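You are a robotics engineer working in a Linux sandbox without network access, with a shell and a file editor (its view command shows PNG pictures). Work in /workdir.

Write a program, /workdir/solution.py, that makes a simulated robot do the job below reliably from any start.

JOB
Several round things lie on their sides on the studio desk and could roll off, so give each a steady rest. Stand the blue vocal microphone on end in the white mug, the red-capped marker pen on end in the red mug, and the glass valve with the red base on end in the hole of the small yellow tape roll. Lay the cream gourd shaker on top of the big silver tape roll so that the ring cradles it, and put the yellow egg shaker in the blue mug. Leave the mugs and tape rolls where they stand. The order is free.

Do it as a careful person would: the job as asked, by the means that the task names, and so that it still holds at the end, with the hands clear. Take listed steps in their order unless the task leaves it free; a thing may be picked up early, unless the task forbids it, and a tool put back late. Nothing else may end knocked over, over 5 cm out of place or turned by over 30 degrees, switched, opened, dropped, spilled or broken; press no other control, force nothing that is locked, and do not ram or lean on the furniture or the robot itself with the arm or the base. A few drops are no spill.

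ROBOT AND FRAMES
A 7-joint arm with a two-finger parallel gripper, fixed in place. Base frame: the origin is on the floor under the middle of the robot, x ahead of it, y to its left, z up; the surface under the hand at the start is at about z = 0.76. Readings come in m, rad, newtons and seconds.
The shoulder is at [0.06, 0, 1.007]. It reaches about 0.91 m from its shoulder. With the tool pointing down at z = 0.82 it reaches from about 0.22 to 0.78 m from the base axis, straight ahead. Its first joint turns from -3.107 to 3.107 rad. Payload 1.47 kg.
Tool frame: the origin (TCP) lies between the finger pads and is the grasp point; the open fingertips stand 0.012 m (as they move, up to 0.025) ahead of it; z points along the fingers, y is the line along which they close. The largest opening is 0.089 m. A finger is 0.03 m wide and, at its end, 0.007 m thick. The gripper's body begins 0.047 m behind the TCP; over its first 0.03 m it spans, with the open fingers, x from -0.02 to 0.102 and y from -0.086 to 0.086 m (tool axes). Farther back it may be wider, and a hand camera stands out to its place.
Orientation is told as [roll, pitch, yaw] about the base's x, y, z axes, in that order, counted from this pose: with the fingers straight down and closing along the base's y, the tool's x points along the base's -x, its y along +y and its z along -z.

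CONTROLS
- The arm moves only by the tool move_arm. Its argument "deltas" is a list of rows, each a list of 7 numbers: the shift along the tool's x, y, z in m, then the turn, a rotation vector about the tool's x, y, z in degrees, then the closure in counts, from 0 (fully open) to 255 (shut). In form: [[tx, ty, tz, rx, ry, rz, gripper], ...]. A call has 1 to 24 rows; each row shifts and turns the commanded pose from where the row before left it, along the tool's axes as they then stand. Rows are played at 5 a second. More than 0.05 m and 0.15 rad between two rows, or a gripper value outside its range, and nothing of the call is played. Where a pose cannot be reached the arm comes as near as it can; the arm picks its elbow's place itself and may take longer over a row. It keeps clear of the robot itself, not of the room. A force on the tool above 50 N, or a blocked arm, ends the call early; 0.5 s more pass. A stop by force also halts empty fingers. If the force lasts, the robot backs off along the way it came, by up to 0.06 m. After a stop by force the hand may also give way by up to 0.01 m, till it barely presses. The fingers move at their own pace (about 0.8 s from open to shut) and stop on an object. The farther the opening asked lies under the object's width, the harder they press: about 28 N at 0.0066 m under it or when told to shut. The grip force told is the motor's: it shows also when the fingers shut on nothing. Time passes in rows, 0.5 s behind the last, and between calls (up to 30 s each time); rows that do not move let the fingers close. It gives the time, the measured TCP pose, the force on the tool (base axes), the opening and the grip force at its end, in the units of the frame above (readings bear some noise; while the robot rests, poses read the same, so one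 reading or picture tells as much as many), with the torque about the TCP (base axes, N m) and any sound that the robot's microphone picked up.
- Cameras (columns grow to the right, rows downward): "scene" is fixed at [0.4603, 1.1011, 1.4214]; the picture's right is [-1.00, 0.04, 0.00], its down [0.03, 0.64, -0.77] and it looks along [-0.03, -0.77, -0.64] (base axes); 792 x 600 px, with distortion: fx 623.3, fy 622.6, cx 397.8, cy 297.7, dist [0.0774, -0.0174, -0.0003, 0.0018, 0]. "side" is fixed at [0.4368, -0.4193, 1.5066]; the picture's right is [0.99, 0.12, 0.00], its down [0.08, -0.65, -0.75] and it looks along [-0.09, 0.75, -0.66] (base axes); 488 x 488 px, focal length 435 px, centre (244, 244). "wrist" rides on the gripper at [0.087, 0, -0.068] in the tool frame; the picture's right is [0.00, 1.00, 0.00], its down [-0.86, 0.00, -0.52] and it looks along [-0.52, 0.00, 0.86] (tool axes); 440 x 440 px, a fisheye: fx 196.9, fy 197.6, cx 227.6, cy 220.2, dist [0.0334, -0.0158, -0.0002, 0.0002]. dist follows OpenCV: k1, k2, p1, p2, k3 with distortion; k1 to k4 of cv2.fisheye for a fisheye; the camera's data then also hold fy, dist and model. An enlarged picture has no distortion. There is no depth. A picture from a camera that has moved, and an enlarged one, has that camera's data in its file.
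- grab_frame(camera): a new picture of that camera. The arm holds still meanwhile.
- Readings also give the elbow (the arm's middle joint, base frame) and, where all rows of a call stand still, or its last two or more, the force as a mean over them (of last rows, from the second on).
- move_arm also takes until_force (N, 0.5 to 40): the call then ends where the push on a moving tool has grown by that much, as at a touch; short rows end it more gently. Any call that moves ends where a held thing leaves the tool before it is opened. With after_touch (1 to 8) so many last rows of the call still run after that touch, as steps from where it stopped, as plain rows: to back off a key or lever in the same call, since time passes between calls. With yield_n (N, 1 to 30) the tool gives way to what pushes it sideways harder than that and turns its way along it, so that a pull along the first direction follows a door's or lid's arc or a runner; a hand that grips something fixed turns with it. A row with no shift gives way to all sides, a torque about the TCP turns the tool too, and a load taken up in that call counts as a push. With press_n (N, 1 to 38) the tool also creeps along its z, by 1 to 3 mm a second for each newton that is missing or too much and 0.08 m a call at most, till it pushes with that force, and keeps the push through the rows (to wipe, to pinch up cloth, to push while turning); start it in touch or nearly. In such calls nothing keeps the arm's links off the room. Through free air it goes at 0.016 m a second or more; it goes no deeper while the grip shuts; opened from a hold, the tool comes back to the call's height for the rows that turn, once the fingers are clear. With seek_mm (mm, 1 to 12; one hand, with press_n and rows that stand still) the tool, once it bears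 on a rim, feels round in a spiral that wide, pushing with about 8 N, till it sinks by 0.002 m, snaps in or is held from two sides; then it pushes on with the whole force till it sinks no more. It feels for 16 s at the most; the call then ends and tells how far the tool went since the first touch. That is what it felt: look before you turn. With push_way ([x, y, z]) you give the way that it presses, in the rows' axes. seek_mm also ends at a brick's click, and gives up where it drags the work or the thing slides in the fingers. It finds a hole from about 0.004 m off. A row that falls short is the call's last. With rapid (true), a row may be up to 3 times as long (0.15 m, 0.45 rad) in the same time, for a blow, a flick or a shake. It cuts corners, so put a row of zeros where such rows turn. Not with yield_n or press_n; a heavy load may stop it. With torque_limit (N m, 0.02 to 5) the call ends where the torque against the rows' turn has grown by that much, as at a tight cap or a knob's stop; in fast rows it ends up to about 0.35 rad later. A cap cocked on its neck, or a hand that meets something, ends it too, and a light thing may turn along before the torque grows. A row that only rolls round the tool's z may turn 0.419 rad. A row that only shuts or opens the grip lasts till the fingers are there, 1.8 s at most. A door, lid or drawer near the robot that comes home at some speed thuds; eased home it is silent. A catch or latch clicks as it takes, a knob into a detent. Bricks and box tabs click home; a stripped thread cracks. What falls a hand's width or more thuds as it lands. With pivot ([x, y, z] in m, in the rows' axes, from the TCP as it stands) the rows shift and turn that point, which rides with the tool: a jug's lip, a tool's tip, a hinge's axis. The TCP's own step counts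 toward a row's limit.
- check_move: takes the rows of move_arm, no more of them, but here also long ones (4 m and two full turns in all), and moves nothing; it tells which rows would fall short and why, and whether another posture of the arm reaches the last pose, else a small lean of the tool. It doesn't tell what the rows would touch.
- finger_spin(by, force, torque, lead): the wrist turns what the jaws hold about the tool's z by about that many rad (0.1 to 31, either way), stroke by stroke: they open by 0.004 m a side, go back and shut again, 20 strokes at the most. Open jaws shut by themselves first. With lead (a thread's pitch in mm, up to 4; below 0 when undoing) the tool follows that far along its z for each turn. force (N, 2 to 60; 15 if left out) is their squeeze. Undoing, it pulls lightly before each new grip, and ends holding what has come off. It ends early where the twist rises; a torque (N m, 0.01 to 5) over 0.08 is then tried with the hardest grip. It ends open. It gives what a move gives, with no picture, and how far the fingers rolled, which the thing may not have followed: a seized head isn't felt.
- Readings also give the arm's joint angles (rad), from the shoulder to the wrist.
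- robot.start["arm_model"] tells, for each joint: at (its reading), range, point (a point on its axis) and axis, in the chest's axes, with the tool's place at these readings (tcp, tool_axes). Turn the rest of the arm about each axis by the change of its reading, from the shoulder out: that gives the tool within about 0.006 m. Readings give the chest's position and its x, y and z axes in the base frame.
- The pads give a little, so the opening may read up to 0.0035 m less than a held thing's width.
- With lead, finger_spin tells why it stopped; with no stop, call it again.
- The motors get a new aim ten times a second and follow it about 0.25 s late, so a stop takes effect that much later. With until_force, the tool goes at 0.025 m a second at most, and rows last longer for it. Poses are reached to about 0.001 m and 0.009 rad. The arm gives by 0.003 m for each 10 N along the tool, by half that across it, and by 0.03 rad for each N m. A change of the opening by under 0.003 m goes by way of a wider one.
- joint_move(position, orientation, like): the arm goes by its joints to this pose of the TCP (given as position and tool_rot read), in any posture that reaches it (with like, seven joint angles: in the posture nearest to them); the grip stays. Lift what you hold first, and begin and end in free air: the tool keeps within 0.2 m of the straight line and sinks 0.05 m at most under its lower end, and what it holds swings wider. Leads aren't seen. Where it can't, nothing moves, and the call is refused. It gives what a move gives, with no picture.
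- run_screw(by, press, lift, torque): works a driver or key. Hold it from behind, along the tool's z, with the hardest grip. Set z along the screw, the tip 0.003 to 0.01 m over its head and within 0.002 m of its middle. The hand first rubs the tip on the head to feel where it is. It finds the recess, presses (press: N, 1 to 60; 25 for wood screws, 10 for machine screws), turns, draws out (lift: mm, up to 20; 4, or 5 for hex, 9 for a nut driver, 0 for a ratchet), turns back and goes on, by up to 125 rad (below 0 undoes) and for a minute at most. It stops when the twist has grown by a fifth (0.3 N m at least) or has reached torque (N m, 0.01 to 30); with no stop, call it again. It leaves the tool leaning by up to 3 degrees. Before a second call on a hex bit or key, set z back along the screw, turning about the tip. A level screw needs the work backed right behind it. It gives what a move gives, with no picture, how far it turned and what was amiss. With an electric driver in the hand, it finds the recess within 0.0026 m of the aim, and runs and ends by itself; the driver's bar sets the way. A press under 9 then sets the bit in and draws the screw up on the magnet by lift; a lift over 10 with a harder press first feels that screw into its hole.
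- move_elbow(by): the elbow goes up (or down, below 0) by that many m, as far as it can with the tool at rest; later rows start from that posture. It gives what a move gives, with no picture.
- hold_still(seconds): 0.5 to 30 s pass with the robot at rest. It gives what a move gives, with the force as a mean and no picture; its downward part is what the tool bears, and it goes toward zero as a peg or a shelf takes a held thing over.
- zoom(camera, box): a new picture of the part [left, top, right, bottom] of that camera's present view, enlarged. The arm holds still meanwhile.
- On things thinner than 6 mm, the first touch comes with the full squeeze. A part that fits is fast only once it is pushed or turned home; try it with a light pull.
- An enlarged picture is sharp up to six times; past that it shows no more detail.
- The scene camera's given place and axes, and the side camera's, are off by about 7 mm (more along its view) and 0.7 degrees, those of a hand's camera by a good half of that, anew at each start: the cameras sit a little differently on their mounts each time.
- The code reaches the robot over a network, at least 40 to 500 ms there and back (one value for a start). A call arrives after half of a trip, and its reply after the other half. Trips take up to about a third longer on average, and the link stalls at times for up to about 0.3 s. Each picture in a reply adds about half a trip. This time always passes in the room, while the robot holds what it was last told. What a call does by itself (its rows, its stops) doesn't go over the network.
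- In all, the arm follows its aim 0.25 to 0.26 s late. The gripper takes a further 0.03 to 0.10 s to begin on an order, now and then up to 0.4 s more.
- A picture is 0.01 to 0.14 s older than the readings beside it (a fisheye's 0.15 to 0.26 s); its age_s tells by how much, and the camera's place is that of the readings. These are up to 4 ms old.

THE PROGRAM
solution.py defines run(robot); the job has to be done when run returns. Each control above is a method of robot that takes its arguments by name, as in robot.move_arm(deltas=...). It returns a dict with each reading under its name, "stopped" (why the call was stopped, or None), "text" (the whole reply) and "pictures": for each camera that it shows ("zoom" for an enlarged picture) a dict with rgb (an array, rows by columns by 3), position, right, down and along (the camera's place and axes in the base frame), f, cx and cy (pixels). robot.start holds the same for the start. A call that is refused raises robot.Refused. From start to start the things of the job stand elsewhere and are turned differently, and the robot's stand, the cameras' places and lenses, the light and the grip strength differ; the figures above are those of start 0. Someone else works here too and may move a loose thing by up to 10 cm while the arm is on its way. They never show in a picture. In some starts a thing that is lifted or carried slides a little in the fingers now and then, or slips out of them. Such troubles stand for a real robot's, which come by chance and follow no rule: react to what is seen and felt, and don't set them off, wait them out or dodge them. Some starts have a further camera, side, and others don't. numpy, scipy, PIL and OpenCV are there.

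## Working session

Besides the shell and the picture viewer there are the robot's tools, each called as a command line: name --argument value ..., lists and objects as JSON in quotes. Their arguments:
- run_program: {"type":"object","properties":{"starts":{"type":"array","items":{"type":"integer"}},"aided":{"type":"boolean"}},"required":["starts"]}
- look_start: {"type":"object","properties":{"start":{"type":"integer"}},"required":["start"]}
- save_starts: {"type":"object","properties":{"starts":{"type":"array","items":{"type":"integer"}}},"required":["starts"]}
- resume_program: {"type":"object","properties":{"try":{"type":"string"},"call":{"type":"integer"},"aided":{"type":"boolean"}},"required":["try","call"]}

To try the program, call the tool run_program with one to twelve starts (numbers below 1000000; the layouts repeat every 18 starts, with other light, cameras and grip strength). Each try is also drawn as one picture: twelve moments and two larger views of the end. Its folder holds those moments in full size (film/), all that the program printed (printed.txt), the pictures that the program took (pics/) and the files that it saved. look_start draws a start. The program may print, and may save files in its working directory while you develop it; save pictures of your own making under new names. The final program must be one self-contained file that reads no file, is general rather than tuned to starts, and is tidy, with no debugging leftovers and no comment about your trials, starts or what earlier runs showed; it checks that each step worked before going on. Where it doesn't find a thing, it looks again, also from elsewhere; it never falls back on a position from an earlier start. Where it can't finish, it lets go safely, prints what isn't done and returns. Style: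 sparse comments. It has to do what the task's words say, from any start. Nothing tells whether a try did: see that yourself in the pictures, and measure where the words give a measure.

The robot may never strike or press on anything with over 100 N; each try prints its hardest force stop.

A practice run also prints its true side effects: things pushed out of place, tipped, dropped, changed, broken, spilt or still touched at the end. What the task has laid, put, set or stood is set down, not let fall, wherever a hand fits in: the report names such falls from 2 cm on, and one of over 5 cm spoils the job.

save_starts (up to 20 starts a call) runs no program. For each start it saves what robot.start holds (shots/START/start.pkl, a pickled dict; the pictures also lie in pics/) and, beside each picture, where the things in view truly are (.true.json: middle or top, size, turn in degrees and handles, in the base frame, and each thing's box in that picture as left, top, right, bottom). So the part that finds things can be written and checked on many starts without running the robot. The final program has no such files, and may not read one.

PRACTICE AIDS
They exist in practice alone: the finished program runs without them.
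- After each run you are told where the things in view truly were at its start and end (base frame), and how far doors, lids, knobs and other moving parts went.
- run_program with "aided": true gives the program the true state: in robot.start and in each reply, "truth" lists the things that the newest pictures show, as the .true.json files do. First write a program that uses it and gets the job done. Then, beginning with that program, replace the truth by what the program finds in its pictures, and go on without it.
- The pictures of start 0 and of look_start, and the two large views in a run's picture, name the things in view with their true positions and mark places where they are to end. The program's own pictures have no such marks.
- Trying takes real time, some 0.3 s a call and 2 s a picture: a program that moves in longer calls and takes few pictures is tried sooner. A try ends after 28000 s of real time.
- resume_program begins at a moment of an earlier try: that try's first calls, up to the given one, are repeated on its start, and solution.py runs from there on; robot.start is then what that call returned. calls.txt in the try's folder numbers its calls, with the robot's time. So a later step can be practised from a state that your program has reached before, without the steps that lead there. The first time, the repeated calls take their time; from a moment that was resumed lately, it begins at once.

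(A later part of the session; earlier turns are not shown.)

run_program --starts '[131,135,143,144,145,146,147,148,149,150,151,152]' --aided true

```text
start 131: the program ran to its end; ended at 294 s after 186 calls; force stops 0; side effects: none; picture: runs/028_start131/film.png
truly, at the start (base frame, m): gourd shaker middle [0.648, -0.502, 0.795], turned -107.0 degrees; duct tape middle [0.463, -0.317, 0.784], turned 39.0 degrees; egg shaker middle [0.358, 0.125, 0.781], turned -111.0 degrees; mug middle [0.818, -0.022, 0.807], turned 0.0 degrees; marker pen middle [0.58, 0.043, 0.769], turned 144.0 degrees; mug middle [0.373, -0.146, 0.807], turned 24.0 degrees; vocal microphone middle [0.719, -0.159, 0.784], turned 121.0 degrees; mug middle [0.78, -0.38, 0.807], turned -90.0 degrees; amplifier valve middle [0.501, -0.105, 0.775], turned 161.0 degrees; insulating tape middle [0.6, -0.302, 0.769], turned 180.0 degrees
truly, at the end (base frame, m): gourd shaker middle [0.462, -0.321, 0.842], turned 170.0 degrees; duct tape middle [0.463, -0.317, 0.784], turned 39.0 degrees; egg shaker middle [0.796, -0.028, 0.788], turned 108.0 degrees; mug middle [0.814, -0.023, 0.807], turned 0.0 degrees; marker pen middle [0.355, -0.151, 0.834], turned -116.0 degrees; mug middle [0.373, -0.146, 0.807], turned 24.0 degrees; vocal microphone middle [0.777, -0.36, 0.872], turned 26.0 degrees; mug middle [0.78, -0.38, 0.807], turned -90.0 degrees; amplifier valve middle [0.601, -0.302, 0.807], turned -6.0 degrees; insulating tape middle [0.6, -0.302, 0.769], turned 180.0 degrees
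truly, parts that move: transport remote save button slides from 0 (shut) to 4 (open) mm: -0 at the start, -0 to -0 on the way, -0 at the end; transport remote record button slides from 0 (shut) to 4 (open) mm: -0 at the start, -0 to -0 on the way, -0 at the end; transport remote tempo knob turns from 0 (shut) to 270 (open) degrees: 180 at the start, 180 to 180 on the way, 180 at the end; transport remote play button slides from 0 (shut) to 4 (open) mm: -0 at the start, -0 to -0 on the way, -0 at the end; transport remote stop button slides from 0 (shut) to 4 (open) mm: -0 at the start, -0 to -0 on the way, -0 at the end; keyboard c six key turns from 0 (shut) to 2 (open) degrees: -0 at the start, -0 to -0 on the way, -0 at the end; keyboard b five key turns from 0 (shut) to 2 (open) degrees: -0 at the start, -0 to -0 on the way, -0 at the end; keyboard a five key turns from 0 (shut) to 2 (open) degrees: -0 at the start, -0 to -0 on the way, -0 at the end
REFUSED joint_move it found no way there; nothing moved
REFUSED joint_move it found no way there; nothing moved
All five things are at rest.
wall 355s cpu 51s calls 186 rss 204MB

start 135: the program ran to its end; ended at 417 s after 258 calls; force stops 0; side effects: none; picture: runs/028_start135/film.png
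truly, at the start (base frame, m): gourd shaker middle [0.475, 0.133, 0.795], turned 13.0 degrees; duct tape middle [0.567, -0.024, 0.784], turned 138.0 degrees; egg shaker middle [0.27, 0.502, 0.781], turned 89.0 degrees; mug middle [0.542, 0.614, 0.807], turned 45.0 degrees; marker pen middle [0.368, 0.577, 0.769], turned 155.0 degrees; mug middle [0.365, 0.228, 0.807], turned 56.0 degrees; vocal microphone middle [0.629, 0.456, 0.784], turned -148.0 degrees; mug middle [0.769, 0.313, 0.807], turned 78.0 degrees; amplifier valve middle [0.395, 0.396, 0.775], turned -180.0 degrees; insulating tape middle [0.586, 0.262, 0.769], turned -135.0 degrees; right gooseneck lamp switch middle [0.668, -0.081, 0.789], turned to 38.0 degrees (shut 0.0, open 38.0)
truly, at the end (base frame, m): gourd shaker middle [0.569, -0.021, 0.842], turned -132.0 degrees; duct tape middle [0.567, -0.024, 0.784], turned 138.0 degrees; egg shaker middle [0.536, 0.596, 0.79], turned 137.0 degrees; mug middle [0.541, 0.614, 0.807], turned 43.0 degrees; marker pen middle [0.351, 0.213, 0.834], turned -118.0 degrees; mug middle [0.365, 0.228, 0.807], turned 56.0 degrees; vocal microphone middle [0.761, 0.294, 0.872], turned 108.0 degrees; mug middle [0.769, 0.313, 0.807], turned 78.0 degrees; amplifier valve middle [0.586, 0.263, 0.807], turned 42.0 degrees; insulating tape middle [0.586, 0.262, 0.769], turned -135.0 degrees
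truly, parts that move: right gooseneck lamp switch turns from 0 (shut) to 38 (open) degrees: 38 at the start, 38 to 38 on the way, 38 at the end; transport remote save button slides from 0 (shut) to 4 (open) mm: -0 at the start, -0 to -0 on the way, -0 at the end; keyboard c six key turns from 0 (shut) to 2 (open) degrees: -0 at the start, -0 to -0 on the way, -0 at the end; transport remote record button slides from 0 (shut) to 4 (open) mm: -0 at the start, -0 to -0 on the way, -0 at the end; keyboard b five key turns from 0 (shut) to 2 (open) degrees: -0 at the start, -0 to -0 on the way, -0 at the end; transport remote play button slides from 0 (shut) to 4 (open) mm: -0 at the start, -0 to -0 on the way, -0 at the end; transport remote tempo knob turns from 0 (shut) to 270 (open) degrees: 180 at the start, 180 to 180 on the way, 180 at the end; transport remote stop button slides from 0 (shut) to 4 (open) mm: -0 at the start, -0 to -0 on the way, -0 at the end
Trouble: the microphone slid out to the fingertips
REFUSED joint_move it found no way there; nothing moved
Trouble: the valve has slid in the fingers
All five things are at rest.
wall 450s cpu 74s calls 258 rss 233MB

start 143: the program ran to its end; ended at 319 s after 201 calls; force stops 0; side effects: none; picture: runs/028_start143/film.png
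truly, at the start (base frame, m): gourd shaker middle [0.701, 0.153, 0.795], turned 4.0 degrees; duct tape middle [0.504, -0.001, 0.784], turned 153.0 degrees; egg shaker middle [0.159, 0.401, 0.781], turned -54.0 degrees; mug middle [0.56, 0.587, 0.807], turned 14.0 degrees; marker pen middle [0.401, 0.511, 0.769], turned -10.0 degrees; mug middle [0.314, 0.275, 0.807], turned 17.0 degrees; vocal microphone middle [0.577, 0.416, 0.784], turned -29.0 degrees; mug middle [0.788, 0.33, 0.807], turned 17.0 degrees; amplifier valve middle [0.432, 0.332, 0.775], turned -135.0 degrees; insulating tape middle [0.573, 0.276, 0.769], turned -135.0 degrees; desk writing board middle [0.463, 0.381, 0.679], slid to 0.0 (shut 0.0, open 0.32)
truly, at the end (base frame, m): gourd shaker middle [0.509, -0.002, 0.841], turned -11.0 degrees; duct tape middle [0.504, -0.001, 0.784], turned 153.0 degrees; egg shaker middle [0.547, 0.578, 0.788], turned 133.0 degrees; mug middle [0.56, 0.587, 0.807], turned 14.0 degrees; marker pen middle [0.293, 0.269, 0.834], turned -72.0 degrees; mug middle [0.314, 0.275, 0.807], turned 17.0 degrees; vocal microphone middle [0.768, 0.328, 0.872], turned 66.0 degrees; mug middle [0.788, 0.33, 0.807], turned 17.0 degrees; amplifier valve middle [0.574, 0.276, 0.807], turned 42.0 degrees; insulating tape middle [0.573, 0.276, 0.769], turned -135.0 degrees
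truly, parts that move: desk writing board slides from 0 (shut) to 320 (open) mm: 0 at the start, 0 to 0 on the way, 0 at the end; keyboard c six key turns from 0 (shut) to 2 (open) degrees: -0 at the start, -0 to -0 on the way, -0 at the end; transport remote save button slides from 0 (shut) to 4 (open) mm: -0 at the start, -0 to -0 on the way, -0 at the end; keyboard b five key turns from 0 (shut) to 2 (open) degrees: -0 at the start, -0 to -0 on the way, -0 at the end; transport remote record button slides from 0 (shut) to 4 (open) mm: -0 at the start, -0 to -0 on the way, -0 at the end; transport remote tempo knob turns from 0 (shut) to 270 (open) degrees: 180 at the start, 180 to 180 on the way, 180 at the end; right gooseneck lamp switch turns from 0 (shut) to 38 (open) degrees: 38 at the start, 38 to 38 on the way, 38 at the end; transport remote play button slides from 0 (shut) to 4 (open) mm: -0 at the start, -0 to -0 on the way, -0 at the end
Trouble: the gourd does not stay put
All five things are at rest.
wall 406s cpu 78s calls 201 rss 218MB

start 144: the program ran to its end; ended at 780 s after 588 calls; force stops 0; side effects: none; picture: runs/028_start144/film.png
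truly, at the start (base frame, m): gourd shaker middle [0.591, 0.084, 0.795], turned 128.0 degrees; duct tape middle [0.469, 0.249, 0.784], turned 99.0 degrees; egg shaker middle [0.171, 0.395, 0.781], turned -160.0 degrees; mug middle [0.523, 0.704, 0.807], turned 45.0 degrees; marker pen middle [0.428, 0.603, 0.769], turned 135.0 degrees; mug middle [0.264, 0.35, 0.807], turned 45.0 degrees; vocal microphone middle [0.549, 0.54, 0.784], turned -35.0 degrees; mug middle [0.773, 0.392, 0.807], turned -83.0 degrees; amplifier valve middle [0.342, 0.53, 0.775], turned 99.0 degrees; insulating tape middle [0.551, 0.369, 0.769], turned -34.0 degrees
truly, at the end (base frame, m): gourd shaker middle [0.473, 0.247, 0.842], turned 144.0 degrees; duct tape middle [0.469, 0.249, 0.784], turned 99.0 degrees; egg shaker middle [0.505, 0.691, 0.793], turned 155.0 degrees; mug middle [0.521, 0.704, 0.807], turned 46.0 degrees; marker pen middle [0.239, 0.332, 0.834], turned -159.0 degrees; mug middle [0.264, 0.35, 0.807], turned 45.0 degrees; vocal microphone middle [0.549, 0.54, 0.784], turned -35.0 degrees; mug middle [0.774, 0.391, 0.807], turned -79.0 degrees; amplifier valve middle [0.55, 0.37, 0.807], turned 46.0 degrees; insulating tape middle [0.551, 0.369, 0.769], turned -34.0 degrees
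truly, parts that move: desk writing board slides from 0 (shut) to 320 (open) mm: 0 at the start, 0 to 0 on the way, 0 at the end; keyboard c six key turns from 0 (shut) to 2 (open) degrees: -0 at the start, -0 to -0 on the way, -0 at the end; transport remote save button slides from 0 (shut) to 4 (open) mm: -0 at the start, -0 to -0 on the way, -0 at the end; keyboard b five key turns from 0 (shut) to 2 (open) degrees: -0 at the start, -0 to -0 on the way, -0 at the end; transport remote record button slides from 0 (shut) to 4 (open) mm: -0 at the start, -0 to -0 on the way, -0 at the end; transport remote tempo knob turns from 0 (shut) to 270 (open) degrees: 180 at the start, 180 to 180 on the way, 180 at the end; transport remote play button slides from 0 (shut) to 4 (open) mm: -0 at the start, -0 to -0 on the way, -0 at the end; transport remote stop button slides from 0 (shut) to 4 (open) mm: -0 at the start, -0 to -0 on the way, -0 at the end
Trouble: the white mug is not to be seen
Trouble: the white mug is not to be seen
Trouble: the white mug is not to be seen
Trouble: the white mug is not to be seen
Trouble: the white mug is not to be seen
Trouble: the white mug is not to be seen
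Trouble: the white mug is not to be seen
Trouble: the white mug is not to be seen
Not done: the microphone is not at rest with the white mug
wall 821s cpu 136s calls 588 rss 244MB

start 145: the program ran to its end; ended at 284 s after 195 calls; force stops 0; side effects: none; picture: runs/028_start145/film.png
truly, at the start (base frame, m): gourd shaker middle [0.829, 0.068, 0.795], turned 115.0 degrees; duct tape middle [0.515, 0.04, 0.784], turned 134.0 degrees; egg shaker middle [0.307, 0.34, 0.781], turned -97.0 degrees; mug middle [0.549, 0.608, 0.807], turned 45.0 degrees; marker pen middle [0.322, 0.463, 0.769], turned -21.0 degrees; mug middle [0.364, 0.19, 0.807], turned 21.0 degrees; vocal microphone middle [0.573, 0.421, 0.784], turned -128.0 degrees; mug middle [0.765, 0.305, 0.807], turned 20.0 degrees; amplifier valve middle [0.423, 0.321, 0.775], turned 126.0 degrees; insulating tape middle [0.593, 0.256, 0.769], turned -135.0 degrees; right gooseneck lamp switch middle [0.668, -0.081, 0.789], turned to 38.0 degrees (shut 0.0, open 38.0)
truly, at the end (base frame, m): gourd shaker middle [0.518, 0.041, 0.843], turned 108.0 degrees; duct tape middle [0.516, 0.04, 0.784], turned 134.0 degrees; egg shaker middle [0.533, 0.598, 0.788], turned 151.0 degrees; mug middle [0.547, 0.605, 0.807], turned 47.0 degrees; marker pen middle [0.346, 0.183, 0.834], turned -105.0 degrees; mug middle [0.364, 0.19, 0.807], turned 21.0 degrees; vocal microphone middle [0.745, 0.302, 0.872], turned 53.0 degrees; mug middle [0.765, 0.305, 0.807], turned 20.0 degrees; amplifier valve middle [0.593, 0.255, 0.807], turned 30.0 degrees; insulating tape middle [0.593, 0.256, 0.769], turned -135.0 degrees
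truly, parts that move: right gooseneck lamp switch turns from 0 (shut) to 38 (open) degrees: 38 at the start, 38 to 38 on the way, 38 at the end; transport remote save button slides from 0 (shut) to 4 (open) mm: -0 at the start, -0 to -0 on the way, -0 at the end; transport remote record button slides from 0 (shut) to 4 (open) mm: -0 at the start, -0 to -0 on the way, -0 at the end; transport remote tempo knob turns from 0 (shut) to 270 (open) degrees: 180 at the start, 180 to 180 on the way, 180 at the end; transport remote play button slides from 0 (shut) to 4 (open) mm: -0 at the start, -0 to -0 on the way, -0 at the end; transport remote stop button slides from 0 (shut) to 4 (open) mm: -0 at the start, -0 to -0 on the way, -0 at the end; keyboard c six key turns from 0 (shut) to 2 (open) degrees: -0 at the start, -0 to -0 on the way, -0 at the end; keyboard b five key turns from 0 (shut) to 2 (open) degrees: -0 at the start, -0 to -0 on the way, -0 at the end
All five things are at rest.
wall 360s cpu 60s calls 195 rss 235MB

start 146: the program ran to its end; ended at 301 s after 210 calls; force stops 0; side effects: none; picture: runs/028_start146/film.png
truly, at the start (base frame, m): gourd shaker middle [0.385, -0.373, 0.795], turned -82.0 degrees; duct tape middle [0.416, -0.181, 0.784], turned -96.0 degrees; egg shaker middle [0.523, 0.133, 0.781], turned -67.0 degrees; mug middle [0.873, 0.17, 0.807], turned 0.0 degrees; marker pen middle [0.741, 0.177, 0.769], turned 135.0 degrees; mug middle [0.432, 0.011, 0.807], turned -156.0 degrees; vocal microphone middle [0.811, 0.023, 0.784], turned -105.0 degrees; mug middle [0.773, -0.241, 0.807], turned 157.0 degrees; amplifier valve middle [0.407, 0.162, 0.775], turned 163.0 degrees; insulating tape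 middle [0.652, -0.089, 0.769], turned -167.0 degrees
truly, at the end (base frame, m): gourd shaker middle [0.416, -0.181, 0.843], turned -60.0 degrees; duct tape middle [0.416, -0.181, 0.784], turned -96.0 degrees; egg shaker middle [0.853, 0.175, 0.788], turned -80.0 degrees; mug middle [0.87, 0.171, 0.807], turned -4.0 degrees; marker pen middle [0.449, 0.019, 0.834], turned -155.0 degrees; mug middle [0.432, 0.011, 0.807], turned -156.0 degrees; vocal microphone middle [0.786, -0.244, 0.872], turned 22.0 degrees; mug middle [0.773, -0.241, 0.807], turned 157.0 degrees; amplifier valve middle [0.656, -0.089, 0.807], turned 13.0 degrees; insulating tape middle [0.654, -0.089, 0.769], turned -167.0 degrees
truly, parts that move: keyboard c six key turns from 0 (shut) to 2 (open) degrees: -0 at the start, -0 to -0 on the way, -0 at the end; keyboard b five key turns from 0 (shut) to 2 (open) degrees: -0 at the start, -0 to -0 on the way, -0 at the end; keyboard a five key turns from 0 (shut) to 2 (open) degrees: -0 at the start, -0 to -0 on the way, -0 at the end; keyboard a sharp five key turns from 0 (shut) to 2 (open) degrees: -0 at the start, -0 to -0 on the way, -0 at the end; keyboard g five key turns from 0 (shut) to 2 (open) degrees: -0 at the start, -0 to -0 on the way, -0 at the end; transport remote save button slides from 0 (shut) to 4 (open) mm: -0 at the start, -0 to -0 on the way, -0 at the end; transport remote record button slides from 0 (shut) to 4 (open) mm: -0 at the start, -0 to -0 on the way, -0 at the end; transport remote play button slides from 0 (shut) to 4 (open) mm: -0 at the start, -0 to -0 on the way, -0 at the end
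Trouble: the held thing left the tool; the commanded pose is now the measured one
All five things are at rest.
wall 370s cpu 60s calls 210 rss 215MB

start 147: the program ran to its end; ended at 267 s after 182 calls; force stops 0; side effects: none; picture: runs/028_start147/film.png
truly, at the start (base frame, m): gourd shaker middle [0.781, 0.052, 0.795], turned -49.0 degrees; duct tape middle [0.427, 0.079, 0.784], turned 14.0 degrees; egg shaker middle [0.196, 0.316, 0.781], turned -39.0 degrees; mug middle [0.478, 0.592, 0.807], turned -49.0 degrees; marker pen middle [0.414, 0.516, 0.769], turned 106.0 degrees; mug middle [0.326, 0.173, 0.807], turned 46.0 degrees; vocal microphone middle [0.616, 0.458, 0.784], turned -25.0 degrees; mug middle [0.742, 0.24, 0.807], turned 42.0 degrees; amplifier valve middle [0.39, 0.361, 0.775], turned 86.0 degrees; insulating tape middle [0.573, 0.275, 0.769], turned -135.0 degrees
truly, at the end (base frame, m): gourd shaker middle [0.424, 0.08, 0.842], turned -120.0 degrees; duct tape middle [0.427, 0.079, 0.784], turned 14.0 degrees; egg shaker middle [0.468, 0.611, 0.789], turned -34.0 degrees; mug middle [0.479, 0.592, 0.807], turned -50.0 degrees; marker pen middle [0.315, 0.157, 0.834], turned -112.0 degrees; mug middle [0.326, 0.173, 0.807], turned 46.0 degrees; vocal microphone middle [0.729, 0.227, 0.872], turned 42.0 degrees; mug middle [0.742, 0.24, 0.807], turned 42.0 degrees; amplifier valve middle [0.576, 0.279, 0.807], turned 26.0 degrees; insulating tape middle [0.575, 0.278, 0.769], turned -136.0 degrees
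truly, parts that move: keyboard c six key turns from 0 (shut) to 2 (open) degrees: -0 at the start, -0 to -0 on the way, -0 at the end; transport remote save button slides from 0 (shut) to 4 (open) mm: -0 at the start, -0 to -0 on the way, -0 at the end; keyboard b five key turns from 0 (shut) to 2 (open) degrees: -0 at the start, -0 to -0 on the way, -0 at the end; transport remote record button slides from 0 (shut) to 4 (open) mm: -0 at the start, -0 to -0 on the way, -0 at the end; keyboard a sharp five key turns from 0 (shut) to 2 (open) degrees: -0 at the start, -0 to -0 on the way, -0 at the end; transport remote tempo knob turns from 0 (shut) to 270 (open) degrees: 180 at the start, 180 to 180 on the way, 180 at the end; transport remote play button slides from 0 (shut) to 4 (open) mm: -0 at the start, -0 to -0 on the way, -0 at the end; transport remote stop button slides from 0 (shut) to 4 (open) mm: -0 at the start, -0 to -0 on the way, -0 at the end
All five things are at rest.
wall 345s cpu 54s calls 182 rss 215MB

start 148: the program ran to its end; ended at 246 s after 174 calls; force stops 0; side effects: none; picture: runs/028_start148/film.png
truly, at the start (base frame, m): gourd shaker middle [0.779, -0.021, 0.795], turned 88.0 degrees; duct tape middle [0.609, 0.047, 0.784], turned 67.0 degrees; egg shaker middle [0.42, 0.194, 0.781], turned -29.0 degrees; mug middle [0.33, 0.396, 0.807], turned 90.0 degrees; marker pen middle [0.273, 0.23, 0.769], turned 91.0 degrees; mug middle [0.452, -0.11, 0.807], turned -172.0 degrees; vocal microphone middle [0.526, 0.312, 0.784], turned -113.0 degrees; mug middle [0.745, 0.345, 0.807], turned -43.0 degrees; amplifier valve middle [0.451, 0.063, 0.775], turned -156.0 degrees; insulating tape middle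 [0.61, 0.178, 0.769], turned -90.0 degrees
truly, at the end (base frame, m): gourd shaker middle [0.61, 0.047, 0.843], turned 96.0 degrees; duct tape middle [0.609, 0.048, 0.784], turned 67.0 degrees; egg shaker middle [0.331, 0.373, 0.788], turned -2.0 degrees; mug middle [0.33, 0.396, 0.807], turned 90.0 degrees; marker pen middle [0.468, -0.107, 0.834], turned -60.0 degrees; mug middle [0.452, -0.11, 0.807], turned -172.0 degrees; vocal microphone middle [0.734, 0.357, 0.872], turned 150.0 degrees; mug middle [0.745, 0.345, 0.807], turned -43.0 degrees; amplifier valve middle [0.61, 0.177, 0.807], turned 54.0 degrees; insulating tape middle [0.61, 0.178, 0.769], turned -90.0 degrees
truly, parts that move: keyboard c six key turns from 0 (shut) to 2 (open) degrees: -0 at the start, -0 to -0 on the way, -0 at the end; keyboard b five key turns from 0 (shut) to 2 (open) degrees: -0 at the start, -0 to -0 on the way, -0 at the end; keyboard a five key turns from 0 (shut) to 2 (open) degrees: -0 at the start, -0 to -0 on the way, -0 at the end; keyboard a sharp five key turns from 0 (shut) to 2 (open) degrees: -0 at the start, -0 to -0 on the way, -0 at the end; keyboard g five key turns from 0 (shut) to 2 (open) degrees: -0 at the start, -0 to -0 on the way, -0 at the end; transport remote save button slides from 0 (shut) to 4 (open) mm: -0 at the start, -0 to -0 on the way, -0 at the end; transport remote record button slides from 0 (shut) to 4 (open) mm: -0 at the start, -0 to -0 on the way, -0 at the end; right gooseneck lamp switch turns from 0 (shut) to 38 (open) degrees: 38 at the start, 38 to 38 on the way, 38 at the end
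All five things are at rest.
wall 339s cpu 52s calls 174 rss 215MB

start 149: the program ran to its end; ended at 461 s after 261 calls; force stops 0; side effects: none; picture: runs/028_start149/film.png
truly, at the start (base frame, m): gourd shaker middle [0.648, -0.502, 0.795], turned -107.0 degrees; duct tape middle [0.463, -0.317, 0.784], turned 39.0 degrees; egg shaker middle [0.358, 0.125, 0.781], turned -111.0 degrees; mug middle [0.818, -0.022, 0.807], turned 0.0 degrees; marker pen middle [0.58, 0.043, 0.769], turned 144.0 degrees; mug middle [0.373, -0.146, 0.807], turned 24.0 degrees; vocal microphone middle [0.719, -0.159, 0.784], turned 121.0 degrees; mug middle [0.78, -0.38, 0.807], turned -90.0 degrees; amplifier valve middle [0.501, -0.105, 0.775], turned 161.0 degrees; insulating tape middle [0.6, -0.302, 0.769], turned 180.0 degrees
truly, at the end (base frame, m): gourd shaker middle [0.463, -0.319, 0.843], turned -180.0 degrees; duct tape middle [0.463, -0.317, 0.784], turned 39.0 degrees; egg shaker middle [0.799, -0.03, 0.788], turned 73.0 degrees; mug middle [0.813, -0.022, 0.807], turned 5.0 degrees; marker pen middle [0.355, -0.154, 0.834], turned -116.0 degrees; mug middle [0.373, -0.146, 0.807], turned 24.0 degrees; vocal microphone middle [0.777, -0.362, 0.872], turned 27.0 degrees; mug middle [0.78, -0.38, 0.807], turned -90.0 degrees; amplifier valve middle [0.602, -0.301, 0.807], turned -101.0 degrees; insulating tape middle [0.601, -0.302, 0.769], turned -180.0 degrees
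truly, parts that move: transport remote save button slides from 0 (shut) to 4 (open) mm: -0 at the start, -0 to -0 on the way, -0 at the end; keyboard c six key turns from 0 (shut) to 2 (open) degrees: -0 at the start, -0 to -0 on the way, -0 at the end; transport remote record button slides from 0 (shut) to 4 (open) mm: -0 at the start, -0 to -0 on the way, -0 at the end; keyboard b five key turns from 0 (shut) to 2 (open) degrees: -0 at the start, -0 to -0 on the way, -0 at the end; transport remote play button slides from 0 (shut) to 4 (open) mm: -0 at the start, -0 to -0 on the way, -0 at the end; right gooseneck lamp switch turns from 0 (shut) to 38 (open) degrees: 38 at the start, 38 to 38 on the way, 38 at the end; transport remote tempo knob turns from 0 (shut) to 270 (open) degrees: 180 at the start, 180 to 180 on the way, 180 at the end; keyboard a five key turns from 0 (shut) to 2 (open) degrees: -0 at the start, -0 to -0 on the way, -0 at the end
REFUSED joint_move it found no way there; nothing moved
REFUSED joint_move it found no way there; nothing moved
Trouble: the held thing left the tool; the commanded pose is now the measured one
REFUSED joint_move it found no way there; nothing moved
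Trouble: stopped in row 16: the held thing left the tool; the commanded pose is now the measured one
REFUSED joint_move it found no way there; nothing moved
All five things are at rest.
wall 485s cpu 72s calls 261 rss 235MB

start 150: the program ran to its end; ended at 389 s after 240 calls; force stops 0; side effects: none; picture: runs/028_start150/film.png
truly, at the start (base frame, m): gourd shaker middle [0.783, 0.087, 0.795], turned -135.0 degrees; duct tape middle [0.409, 0.192, 0.784], turned -46.0 degrees; egg shaker middle [0.217, 0.351, 0.781], turned -87.0 degrees; mug middle [0.55, 0.655, 0.807], turned 92.0 degrees; marker pen middle [0.404, 0.55, 0.769], turned 123.0 degrees; mug middle [0.295, 0.295, 0.807], turned -135.0 degrees; vocal microphone middle [0.583, 0.527, 0.784], turned -45.0 degrees; mug middle [0.745, 0.281, 0.807], turned 113.0 degrees; amplifier valve middle [0.244, 0.426, 0.775], turned -140.0 degrees; insulating tape middle [0.573, 0.337, 0.769], turned 0.0 degrees
truly, at the end (base frame, m): gourd shaker middle [0.405, 0.188, 0.842], turned -108.0 degrees; duct tape middle [0.409, 0.193, 0.784], turned -46.0 degrees; egg shaker middle [0.557, 0.638, 0.791], turned 159.0 degrees; mug middle [0.549, 0.655, 0.807], turned 91.0 degrees; marker pen middle [0.308, 0.306, 0.834], turned -175.0 degrees; mug middle [0.295, 0.295, 0.807], turned -135.0 degrees; vocal microphone middle [0.757, 0.263, 0.872], turned 54.0 degrees; mug middle [0.745, 0.281, 0.807], turned 113.0 degrees; amplifier valve middle [0.575, 0.338, 0.807], turned 49.0 degrees; insulating tape middle [0.574, 0.338, 0.769], turned 0.0 degrees
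truly, parts that move: desk writing board slides from 0 (shut) to 320 (open) mm: 0 at the start, 0 to 0 on the way, 0 at the end; keyboard c six key turns from 0 (shut) to 2 (open) degrees: -0 at the start, -0 to -0 on the way, -0 at the end; keyboard b five key turns from 0 (shut) to 2 (open) degrees: -0 at the start, -0 to -0 on the way, -0 at the end; keyboard a five key turns from 0 (shut) to 2 (open) degrees: -0 at the start, -0 to -0 on the way, -0 at the end; keyboard a sharp five key turns from 0 (shut) to 2 (open) degrees: -0 at the start, -0 to -0 on the way, -0 at the end; transport remote save button slides from 0 (shut) to 4 (open) mm: -0 at the start, -0 to -0 on the way, -0 at the end; transport remote record button slides from 0 (shut) to 4 (open) mm: -0 at the start, -0 to -0 on the way, -0 at the end; transport remote tempo knob turns from 0 (shut) to 270 (open) degrees: 180 at the start, 180 to 180 on the way, 180 at the end
Trouble: the gourd is gone from its place
Trouble: the held thing left the tool; the commanded pose is now the measured one
All five things are at rest.
wall 450s cpu 75s calls 240 rss 217MB

start 151: the program ran to its end; ended at 444 s after 239 calls; force stops 0; side effects: none; picture: runs/028_start151/film.png
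truly, at the start (base frame, m): gourd shaker middle [0.88, 0.125, 0.795], turned -47.0 degrees; duct tape middle [0.451, 0.18, 0.784], turned 142.0 degrees; egg shaker middle [0.321, 0.443, 0.781], turned -153.0 degrees; mug middle [0.554, 0.61, 0.807], turned -53.0 degrees; marker pen middle [0.438, 0.451, 0.769], turned 51.0 degrees; mug middle [0.317, 0.246, 0.807], turned -135.0 degrees; vocal microphone middle [0.605, 0.478, 0.784], turned -45.0 degrees; mug middle [0.766, 0.359, 0.807], turned -45.0 degrees; amplifier valve middle [0.42, 0.326, 0.775], turned -70.0 degrees; insulating tape middle [0.56, 0.291, 0.769], turned -149.0 degrees
truly, at the end (base frame, m): gourd shaker middle [0.446, 0.179, 0.843], turned -85.0 degrees; duct tape middle [0.451, 0.18, 0.784], turned 142.0 degrees; egg shaker middle [0.544, 0.629, 0.788], turned 115.0 degrees; mug middle [0.552, 0.61, 0.807], turned -53.0 degrees; marker pen middle [0.329, 0.257, 0.834], turned -55.0 degrees; mug middle [0.317, 0.246, 0.807], turned -135.0 degrees; vocal microphone middle [0.758, 0.368, 0.872], turned 165.0 degrees; mug middle [0.766, 0.359, 0.807], turned -45.0 degrees; amplifier valve middle [0.56, 0.292, 0.807], turned 55.0 degrees; insulating tape middle [0.56, 0.292, 0.769], turned -149.0 degrees
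truly, parts that move: transport remote save button slides from 0 (shut) to 4 (open) mm: -0 at the start, -0 to -0 on the way, -0 at the end; right gooseneck lamp switch turns from 0 (shut) to 38 (open) degrees: 38 at the start, 38 to 38 on the way, 38 at the end; transport remote record button slides from 0 (shut) to 4 (open) mm: -0 at the start, -0 to -0 on the way, -0 at the end; transport remote tempo knob turns from 0 (shut) to 270 (open) degrees: 180 at the start, 180 to 180 on the way, 180 at the end; transport remote play button slides from 0 (shut) to 4 (open) mm: -0 at the start, -0 to -0 on the way, -0 at the end; transport remote stop button slides from 0 (shut) to 4 (open) mm: -0 at the start, -0 to -0 on the way, -0 at the end; keyboard c six key turns from 0 (shut) to 2 (open) degrees: -0 at the start, -0 to -0 on the way, -0 at the end; keyboard b five key turns from 0 (shut) to 2 (open) degrees: -0 at the start, -0 to -0 on the way, -0 at the end
Trouble: the held thing left the tool; the commanded pose is now the measured one
All five things are at rest.
wall 454s cpu 70s calls 239 rss 221MB

start 152: the program ran to its end; ended at 286 s after 188 calls; force stops 0; side effects: none; picture: runs/028_start152/film.png
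truly, at the start (base frame, m): gourd shaker middle [0.436, -0.443, 0.795], turned -122.0 degrees; duct tape middle [0.46, -0.261, 0.784], turned -108.0 degrees; egg shaker middle [0.354, 0.052, 0.781], turned -69.0 degrees; mug middle [0.818, 0.114, 0.807], turned 0.0 degrees; marker pen middle [0.595, 0.078, 0.769], turned -69.0 degrees; mug middle [0.347, -0.091, 0.807], turned 6.0 degrees; vocal microphone middle [0.755, -0.096, 0.784], turned 167.0 degrees; mug middle [0.76, -0.385, 0.807], turned 36.0 degrees; amplifier valve middle [0.501, 0.004, 0.775], turned -42.0 degrees; insulating tape middle [0.594, -0.212, 0.769], turned -12.0 degrees
truly, at the end (base frame, m): gourd shaker middle [0.459, -0.264, 0.842], turned -131.0 degrees; duct tape middle [0.46, -0.261, 0.784], turned -108.0 degrees; egg shaker middle [0.797, 0.115, 0.788], turned -69.0 degrees; mug middle [0.818, 0.114, 0.807], turned 0.0 degrees; marker pen middle [0.331, -0.091, 0.834], turned -166.0 degrees; mug middle [0.347, -0.091, 0.807], turned 6.0 degrees; vocal microphone middle [0.746, -0.396, 0.872], turned 15.0 degrees; mug middle [0.76, -0.385, 0.807], turned 36.0 degrees; amplifier valve middle [0.595, -0.211, 0.807], turned 1.0 degrees; insulating tape middle [0.594, -0.212, 0.769], turned -12.0 degrees
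truly, parts that move: keyboard c six key turns from 0 (shut) to 2 (open) degrees: -0 at the start, -0 to -0 on the way, -0 at the end; keyboard b five key turns from 0 (shut) to 2 (open) degrees: -0 at the start, -0 to -0 on the way, -0 at the end; transport remote save button slides from 0 (shut) to 4 (open) mm: -0 at the start, -0 to -0 on the way, -0 at the end; keyboard a five key turns from 0 (shut) to 2 (open) degrees: -0 at the start, -0 to -0 on the way, -0 at the end; keyboard a sharp five key turns from 0 (shut) to 2 (open) degrees: -0 at the start, -0 to -0 on the way, -0 at the end; transport remote record button slides from 0 (shut) to 4 (open) mm: -0 at the start, -0 to -0 on the way, -0 at the end; transport remote tempo knob turns from 0 (shut) to 270 (open) degrees: 180 at the start, 180 to 180 on the way, 180 at the end; transport remote play button slides from 0 (shut) to 4 (open) mm: -0 at the start, -0 to -0 on the way, -0 at the end
REFUSED joint_move it found no way there; nothing moved
All five things are at rest.
wall 357s cpu 54s calls 188 rss 216MB
```

```bash
cd /workdir; ls; ls runs | tail -15; wc -l src/*.py; cat runs/028_start144/dbg.txt | head -120
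```

```text
dev
pics
runs
shots
solution.py
src
start0
v
027_start140
027_start141
027_start142
028_start131
028_start135
028_start143
028_start144
028_start145
028_start146
028_start147
028_start148
028_start149
028_start150
028_start151
028_start152
   60 src/a_head.py
   93 src/b_shapes.py
  401 src/c_vision.py
  171 src/d_room.py
  118 src/e_body.py
  287 src/f_plan.py
   69 src/g_arm.py
   47 src/h_eyes.py
  528 src/i_job.py
 1774 total
 10   10.9s cpu   1 find red mug n3 True 0.48 at [256.0, 340.0] err[6.0, 4.0, 0.0]
 10   10.9s cpu   2 find blue mug n3 True 0.42 at [510.0, 699.0] err[0.0, 8.0, 0.0]
 10   10.9s cpu   4 find silver roll n3 False None
 10   10.9s cpu   5 find yellow roll n3 False None
 10   10.9s cpu   8 find white mug n3 False None
 10   10.9s cpu   9 find blue mug n4 True 0.51 at [510.0, 692.0] err[1.0, 2.0, 0.0]
 10   10.9s cpu  10 find silver roll n4 True 0.53 at [470.0, 248.0] err[1.0, -1.0, -0.0]
 10   10.9s cpu  10 find yellow roll n4 True 0.56 at [552.0, 368.0] err[1.0, -1.0, 0.0]
 10   10.9s cpu  12 find white mug n4 False None
 10   10.9s cpu  13 find microphone n4 True 0.73 at [549.0, 538.0] err[0.0, -2.0, -3.0] yaw -125/-125 elev 3/tilt0 z[0.759, 0.808]
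 10   10.9s cpu  14 find gourd n4 True 0.67 at [594.0, 87.0] err[3.0, 3.0, -0.0] yaw 130/128 elev 0/tilt0 z[0.76, 0.83]
 10   10.9s cpu  15 find egg n4 True 0.90 at [172.0, 397.0] err[1.0, 2.0, 0.0] yaw 106/110 elev -0/tilt0 z[0.76, 0.803]
 10   10.9s cpu  16 find pen n4 True 0.69 at [431.0, 602.0] err[3.0, -1.0, -0.0] yaw 137/135 elev -0/tilt0 z[0.76, 0.778]
 10   10.9s cpu  17 find valve n4 True 0.50 at [342.0, 532.0] err[0.0, 2.0, 0.0] yaw 10/9 elev 0/tilt0 z[0.76, 0.791]
 24   47.1s cpu  22 find white mug n2 False None
 24   47.1s cpu  22 examine white mug [976.0, 292.0, 760.0] False False
 38   64.4s cpu  24 find white mug n3 False None
 38   64.4s cpu  24 examine white mug [823.0, 359.0, 760.0] False False
 52   85.9s cpu  28 find white mug n3 False None
 52   85.9s cpu  28 examine white mug [786.0, 660.0, 760.0] False False
 52   85.9s cpu  28 sought ('white mug',) False
 52   85.9s cpu  28 survey {'scene': [1.2, -4.1, -2.2, 11.6, 2.8, -0.7], 'wrist': [-1.6, 3.0, 2.7, -4.0, -2.9, -0.1]} lamp [680.0, -20.0] 
    red mug 0.57; blue mug 0.55; silver roll 0.59; yellow roll 0.69; microphone 0.73; gourd 0.67; egg 0.90; pen 0.69; valve 0.50 handles [(44, 45.0), (44, 45.0)]
 54   93.5s cpu  30 choose egg final cost0.2 tilt0 pitch0 s-4 w68 [1.3, -0.1, 0.0, 2.4, 0.0, 0.8, -0.6]
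 57   94.6s cpu  30 find egg n2 True 0.85 at [172.0, 395.0] err[1.0, -0.0, 0.0] yaw 109/110 elev 0/tilt0 z[0.76, 0.803]
 62  103.9s cpu  30 picked egg w44.9 [5.1, -0.0, 15.0]
 65  108.4s cpu  30 carry placings cost2.9 tilt30 to go [-0.0, 0.0, -0.0] w44.9 [1.0, 1.0, 0.0, 0.9, 0.0, 0.8, -0.1]
 68  109.5s cpu  31 gauge egg 0.76 [0.81, 0.07] moved [0.3, 0.3, 0.4] 0.9deg err[0.0, 1.0, -1.0] yaw 60/61 elev 31/tilt30 z[0.88, 0.945] w44.9
 68  109.5s cpu  31 find blue mug n2 True 0.51 at [510.0, 695.0] err[0.0, 4.0, 0.0]
 69  111.1s cpu  31 carry placings cost3.0 tilt30 to go [0.0, 0.0, 0.0] w44.9 [1.0, 1.0, 0.0, 0.8, 0.0, 0.8, -0.1]
 71  117.3s cpu  31   stopped: stopped in row 17: the force on the tool changed by as much as was asked; the commanded pose now lies on the row's line, as far along as the tool got [0.9, -0.2, 0.7]
 71  117.3s cpu  31 lower short -2.5 [0.9, -0.2, 0.7] stopped in row 17: the force on the tool changed by as much as was asked; the commanded pose now lies on the row's line, as far along as the tool got
 76  121.5s cpu  31 let go
 79  122.6s cpu  31 at_rest egg n2 True True 0.60 off[-2.0, -1.0, 28.0] err[3.0, 3.0, -5.0] yaw 60/65 elev 2/tilt38 z[0.759, 0.827]
 81  134.0s cpu  38 choose gourd final cost0.0 tilt30 pitch30 s2 w89 [0.3, 0.2, 0.0, 2.1, -0.8, 0.7, 1.8]
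 84  135.1s cpu  38 find gourd n2 True 0.50 at [592.0, 86.0] err[1.0, 2.0, -0.0] yaw 128/128 elev -0/tilt0 z[0.76, 0.83]
 88  143.2s cpu  38 picked gourd w70.5 [-0.8, 0.0, 2.6]
 91  147.7s cpu  39 carry placings cost0.5 tilt30 to go [-1.0, -0.0, 1.0] w70.5 [0.7, 0.1, -0.0, 2.3, -0.8, 0.8, 1.9]
 94  148.8s cpu  39 gauge gourd 0.58 [0.58, 0.55] moved [1.3, -0.1, -1.2] 0.6deg err[-1.0, 1.0, 2.0] yaw 144/144 elev -1/tilt0 z[0.84, 0.911] w70.5
 94  148.8s cpu  40 find silver roll n2 False 0.59 at [470.0, 249.0] err[1.0, -0.0, 0.0]
 97  151.1s cpu  40 find silver roll n2 False 0.59 at [470.0, 249.0] err[1.0, -0.0, 0.0]
 98  152.6s cpu  40 carry placings cost0.9 tilt30 to go [1.0, -0.0, 0.0] w70.5 [0.7, 0.1, -0.0, 2.3, -0.7, 0.8, 1.9]
100  156.5s cpu  40   stopped: stopped in row 9: the force on the tool changed by as much as was asked; the commanded pose now lies on the row's line, as far along as the tool got [-0.1, 0.4, 0.6]
100  156.5s cpu  40 lower short 5.4 [-0.1, 0.4, 0.6] stopped in row 9: the force on the tool changed by as much as was asked; the commanded pose now lies on the row's line, as far along as the tool got
106  162.1s cpu  40 let go
109  163.2s cpu  41 at_rest gourd n2 True True 0.39 off[14.0, -13.0, 81.0] err[11.0, -11.0, -1.0] yaw -39/144 elev -4/tilt3 z[0.803, 0.88]
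112  179.2s cpu  49 choose pen final cost0.0 tilt30 pitch-30 s-55 w41 [0.7, 1.0, 0.0, 1.0, 0.5, 1.3, -1.8]
115  180.3s cpu  49 find pen n2 True 0.81 at [429.0, 602.0] err[1.0, -1.0, -0.0] yaw 135/135 elev -0/tilt0 z[0.76, 0.778]
119  187.4s cpu  49 picked pen w16.9 [35.2, 0.0, 48.4]
122  192.7s cpu  50 carry placings cost0.4 tilt60 to go [0.0, -0.0, -0.0] w16.9 [0.8, 0.6, 0.0, 1.3, 0.4, 2.2, 0.4]
125  193.8s cpu  50 gauge pen 0.49 [0.62, 0.09] moved [0.2, -0.1, 0.9] 0.4deg err[4.0, 4.0, -0.0] yaw -155/-156 elev -90/tilt96 z[0.873, 1.009] w16.9
125  193.8s cpu  51 find red mug n2 True 0.30 at [250.0, 338.0] err[-0.0, 1.0, 0.0]
127  196.6s cpu  51 carry placings cost0.4 tilt60 to go [0.0, -1.0, 0.0] w16.9 [0.8, 0.6, 0.0, 1.3, 0.4, 2.2, 0.4]
129  204.1s cpu  51   stopped: stopped in row 13: the force on the tool changed by as much as was asked; the commanded pose now lies on the row's line, as far along as the tool got [-0.3, -0.5, 1.7]
129  204.1s cpu  51 lower short 0.3 [-0.3, -0.5, 1.7] stopped in row 13: the force on the tool changed by as much as was asked; the commanded pose now lies on the row's line, as far along as the tool got
135  209.4s cpu  51 let go
138  210.5s cpu  52 at_rest pen n2 True True 0.45 off[-12.0, -4.0, 75.0] err[-1.0, 1.0, 1.0] yaw 100/-159 elev -90/tilt90 z[0.767, 0.902]
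142  213.9s cpu  52 find silver roll n2 True 0.28 at [470.0, 249.0] err[1.0, 0.0, 0.0]
149  222.8s cpu  54 find white mug n3 False None
149  222.8s cpu  54 examine white mug [539.0, 285.0, 760.0] False False
163  240.3s cpu  57 find white mug n3 False None
163  240.3s cpu  57 examine white mug [823.0, 358.0, 760.0] False False
170  251.5s cpu  58 find silver roll n3 True 0.25 at [470.0, 249.0] err[1.0, 0.0, -0.0]
177  262.9s cpu  61 find white mug n3 False None
177  262.9s cpu  61 examine white mug [773.0, 644.0, 760.0] False False
177  262.9s cpu  61 sought ('white mug',) False
177  262.9s cpu  61 stow TROUBLE the white mug is not to be seen
181  269.8s cpu  61 recovered
192  281.0s cpu  63 find white mug n3 False None
192  281.0s cpu  63 examine white mug [545.0, 276.0, 760.0] False False
206  298.1s cpu  66 find white mug n3 False None
206  298.1s cpu  66 examine white mug [823.0, 358.0, 760.0] False False
220  319.4s cpu  69 find white mug n3 False None
220  319.4s cpu  69 examine white mug [784.0, 656.0, 760.0] False False
220  319.4s cpu  69 sought ('white mug',) False
220  319.4s cpu  69 stow TROUBLE the white mug is not to be seen
224  325.9s cpu  69 recovered
226  331.1s cpu  71 choose valve final cost0.0 tilt20 pitch20 s23 w55 [0.9, 0.9, 0.0, 0.9, 0.2, 1.5, 0.7]
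229  332.2s cpu  71 find valve n2 True 0.62 at [343.0, 530.0] err[1.0, -0.0, 0.0] yaw 8/9 elev -0/tilt0 z[0.76, 0.791]
233  339.9s cpu  71 picked valve w30.8 [-16.5, -0.0, 21.4]
236  344.2s cpu  71 carry placings cost0.0 tilt70 to go [-0.0, 0.0, 0.0] w30.2 [1.1, 0.7, -0.0, 1.6, -1.2, 1.4, 2.3]
239  345.3s cpu  72 gauge valve 0.53 [0.6, 0.37] moved [-1.2, -0.4, -1.3] 0.8deg err[0.0, 1.0, 1.0] yaw 127/-44 elev 89/tilt90 z[0.798, 0.893] w30.2
239  345.3s cpu  72 find yellow roll n2 True 0.75 at [551.0, 369.0] err[0.0, 0.0, 0.0]
240  346.6s cpu  72 carry placings cost0.0 tilt69 to go [-1.0, -0.0, 0.0] w30.2 [1.1, 0.7, -0.0, 1.6, -1.2, 1.4, 2.3]
242  351.5s cpu  72   stopped: stopped in row 13: the force on the tool changed by as much as was asked; the commanded pose now lies on the row's line, as far along as the tool got [0.1, 0.9, 0.9]
242  351.5s cpu  72 lower short 0.5 [0.1, 0.9, 0.9] stopped in row 13: the force on the tool changed by as much as was asked; the commanded pose now lies on the row's line, as far along as the tool got
245  352.6s cpu  72 find silver roll n2 True 0.29 at [469.0, 250.0] err[0.0, 1.0, 0.0]
248  357.5s cpu  72 let go
255  361.2s cpu  74 at_rest valve n3 True True 0.50 off[-0.0, 1.0, 48.0] err[1.0, 0.0, 1.0] yaw -155/-44 elev 89/tilt90 z[0.76, 0.855]
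259  367.6s cpu  75 find silver roll n2 True 0.28 at [470.0, 249.0] err[1.0, 0.0, 0.0]
260  367.6s cpu  75 at_rest egg n3 False False 0.00 off[1.0, 8.0, 28.0] err[6.0, 11.0, -5.0] yaw 121/65 elev -3/tilt38 z[0.759, 0.827]
265  371.5s cpu  75 at_rest egg n3 True True 0.67 off[-4.0, -3.0, 28.0] err[1.0, 0.0, -5.0] yaw 69/65 elev -4/tilt38 z[0.759, 0.827]
266  371.5s cpu  76 at_rest gourd n3 True True 0.59 off[5.0, -2.0, 82.0] err[2.0, 0.0, -0.0] yaw 144/144 elev -1/tilt3 z[0.803, 0.88]
271  376.5s cpu  78 at_rest valve n3 True True 0.51 off[-0.0, 1.0, 48.0] err[1.0, 0.0, 1.0] yaw -140/-44 elev 89/tilt90 z[0.76, 0.855]
278  383.9s cpu  78 find silver roll n2 True 0.26 at [470.0, 249.0] err[1.0, 0.0, 0.0]
285  393.0s cpu  80 find white mug n3 False None
285  393.0s cpu  80 examine white mug [546.0, 277.0, 760.0] False False
299  410.7s cpu  84 find white mug n3 False None
299  410.7s cpu  84 examine white mug [823.0, 358.0, 760.0] False False
306  421.9s cpu  84 find silver roll n3 True 0.27 at [470.0, 249.0] err[1.0, 0.0, -0.0]
313  432.7s cpu  87 find white mug n3 False None
313  432.7s cpu  87 examine white mug [787.0, 661.0, 760.0] False False
313  432.7s cpu  87 sought ('white mug',) False
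313  432.7s cpu  87 stow TROUBLE the white mug is not to be seen
317  439.2s cpu  87 recovered
321  441.1s cpu  87 find silver roll n2 True 0.25 at [470.0, 249.0] err[1.0, 0.0, -0.0]
328  450.2s cpu  90 find white mug n3 False None
328  450.2s cpu  90 examine white mug [545.0, 276.0, 760.0] False False
342  469.4s cpu  92 find white mug n3 False None
342  469.4s cpu  92 examine white mug [824.0, 324.0, 760.0] False False
357  493.7s cpu  95 find white mug n3 False None
357  493.7s cpu  95 examine white mug [784.0, 656.0, 760.0] False False
357  493.7s cpu  95 sought ('white mug',) False
357  493.7s cpu  95 stow TROUBLE the white mug is not to be seen
361  500.2s cpu  95 recovered
365  502.2s cpu  96 find silver roll n2 True 0.25 at [470.0, 249.0] err[1.0, 0.0, -0.0]
366  502.2s cpu  96 at_rest egg n3 False False 0.00 off[1.0, 8.0, 28.0] err[6.0, 11.0, -5.0] yaw 121/65 elev -3/tilt38 z[0.759, 0.827]
371  506.1s cpu  96 at_rest egg n3 True True 0.65 off[-4.0, -3.0, 28.0] err[1.0, 0.0, -5.0] yaw 69/65 elev -3/tilt38 z[0.759, 0.827]
376  510.4s cpu  98 at_rest valve n3 True True 0.44 off[-0.0, 1.0, 48.0] err[1.0, 0.0, 1.0] yaw -147/-44 elev 89/tilt90 z[0.76, 0.855]
383  518.1s cpu  99 find silver roll n2 True 0.24 at [470.0, 249.0] err[1.0, 0.0, -0.0]
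```

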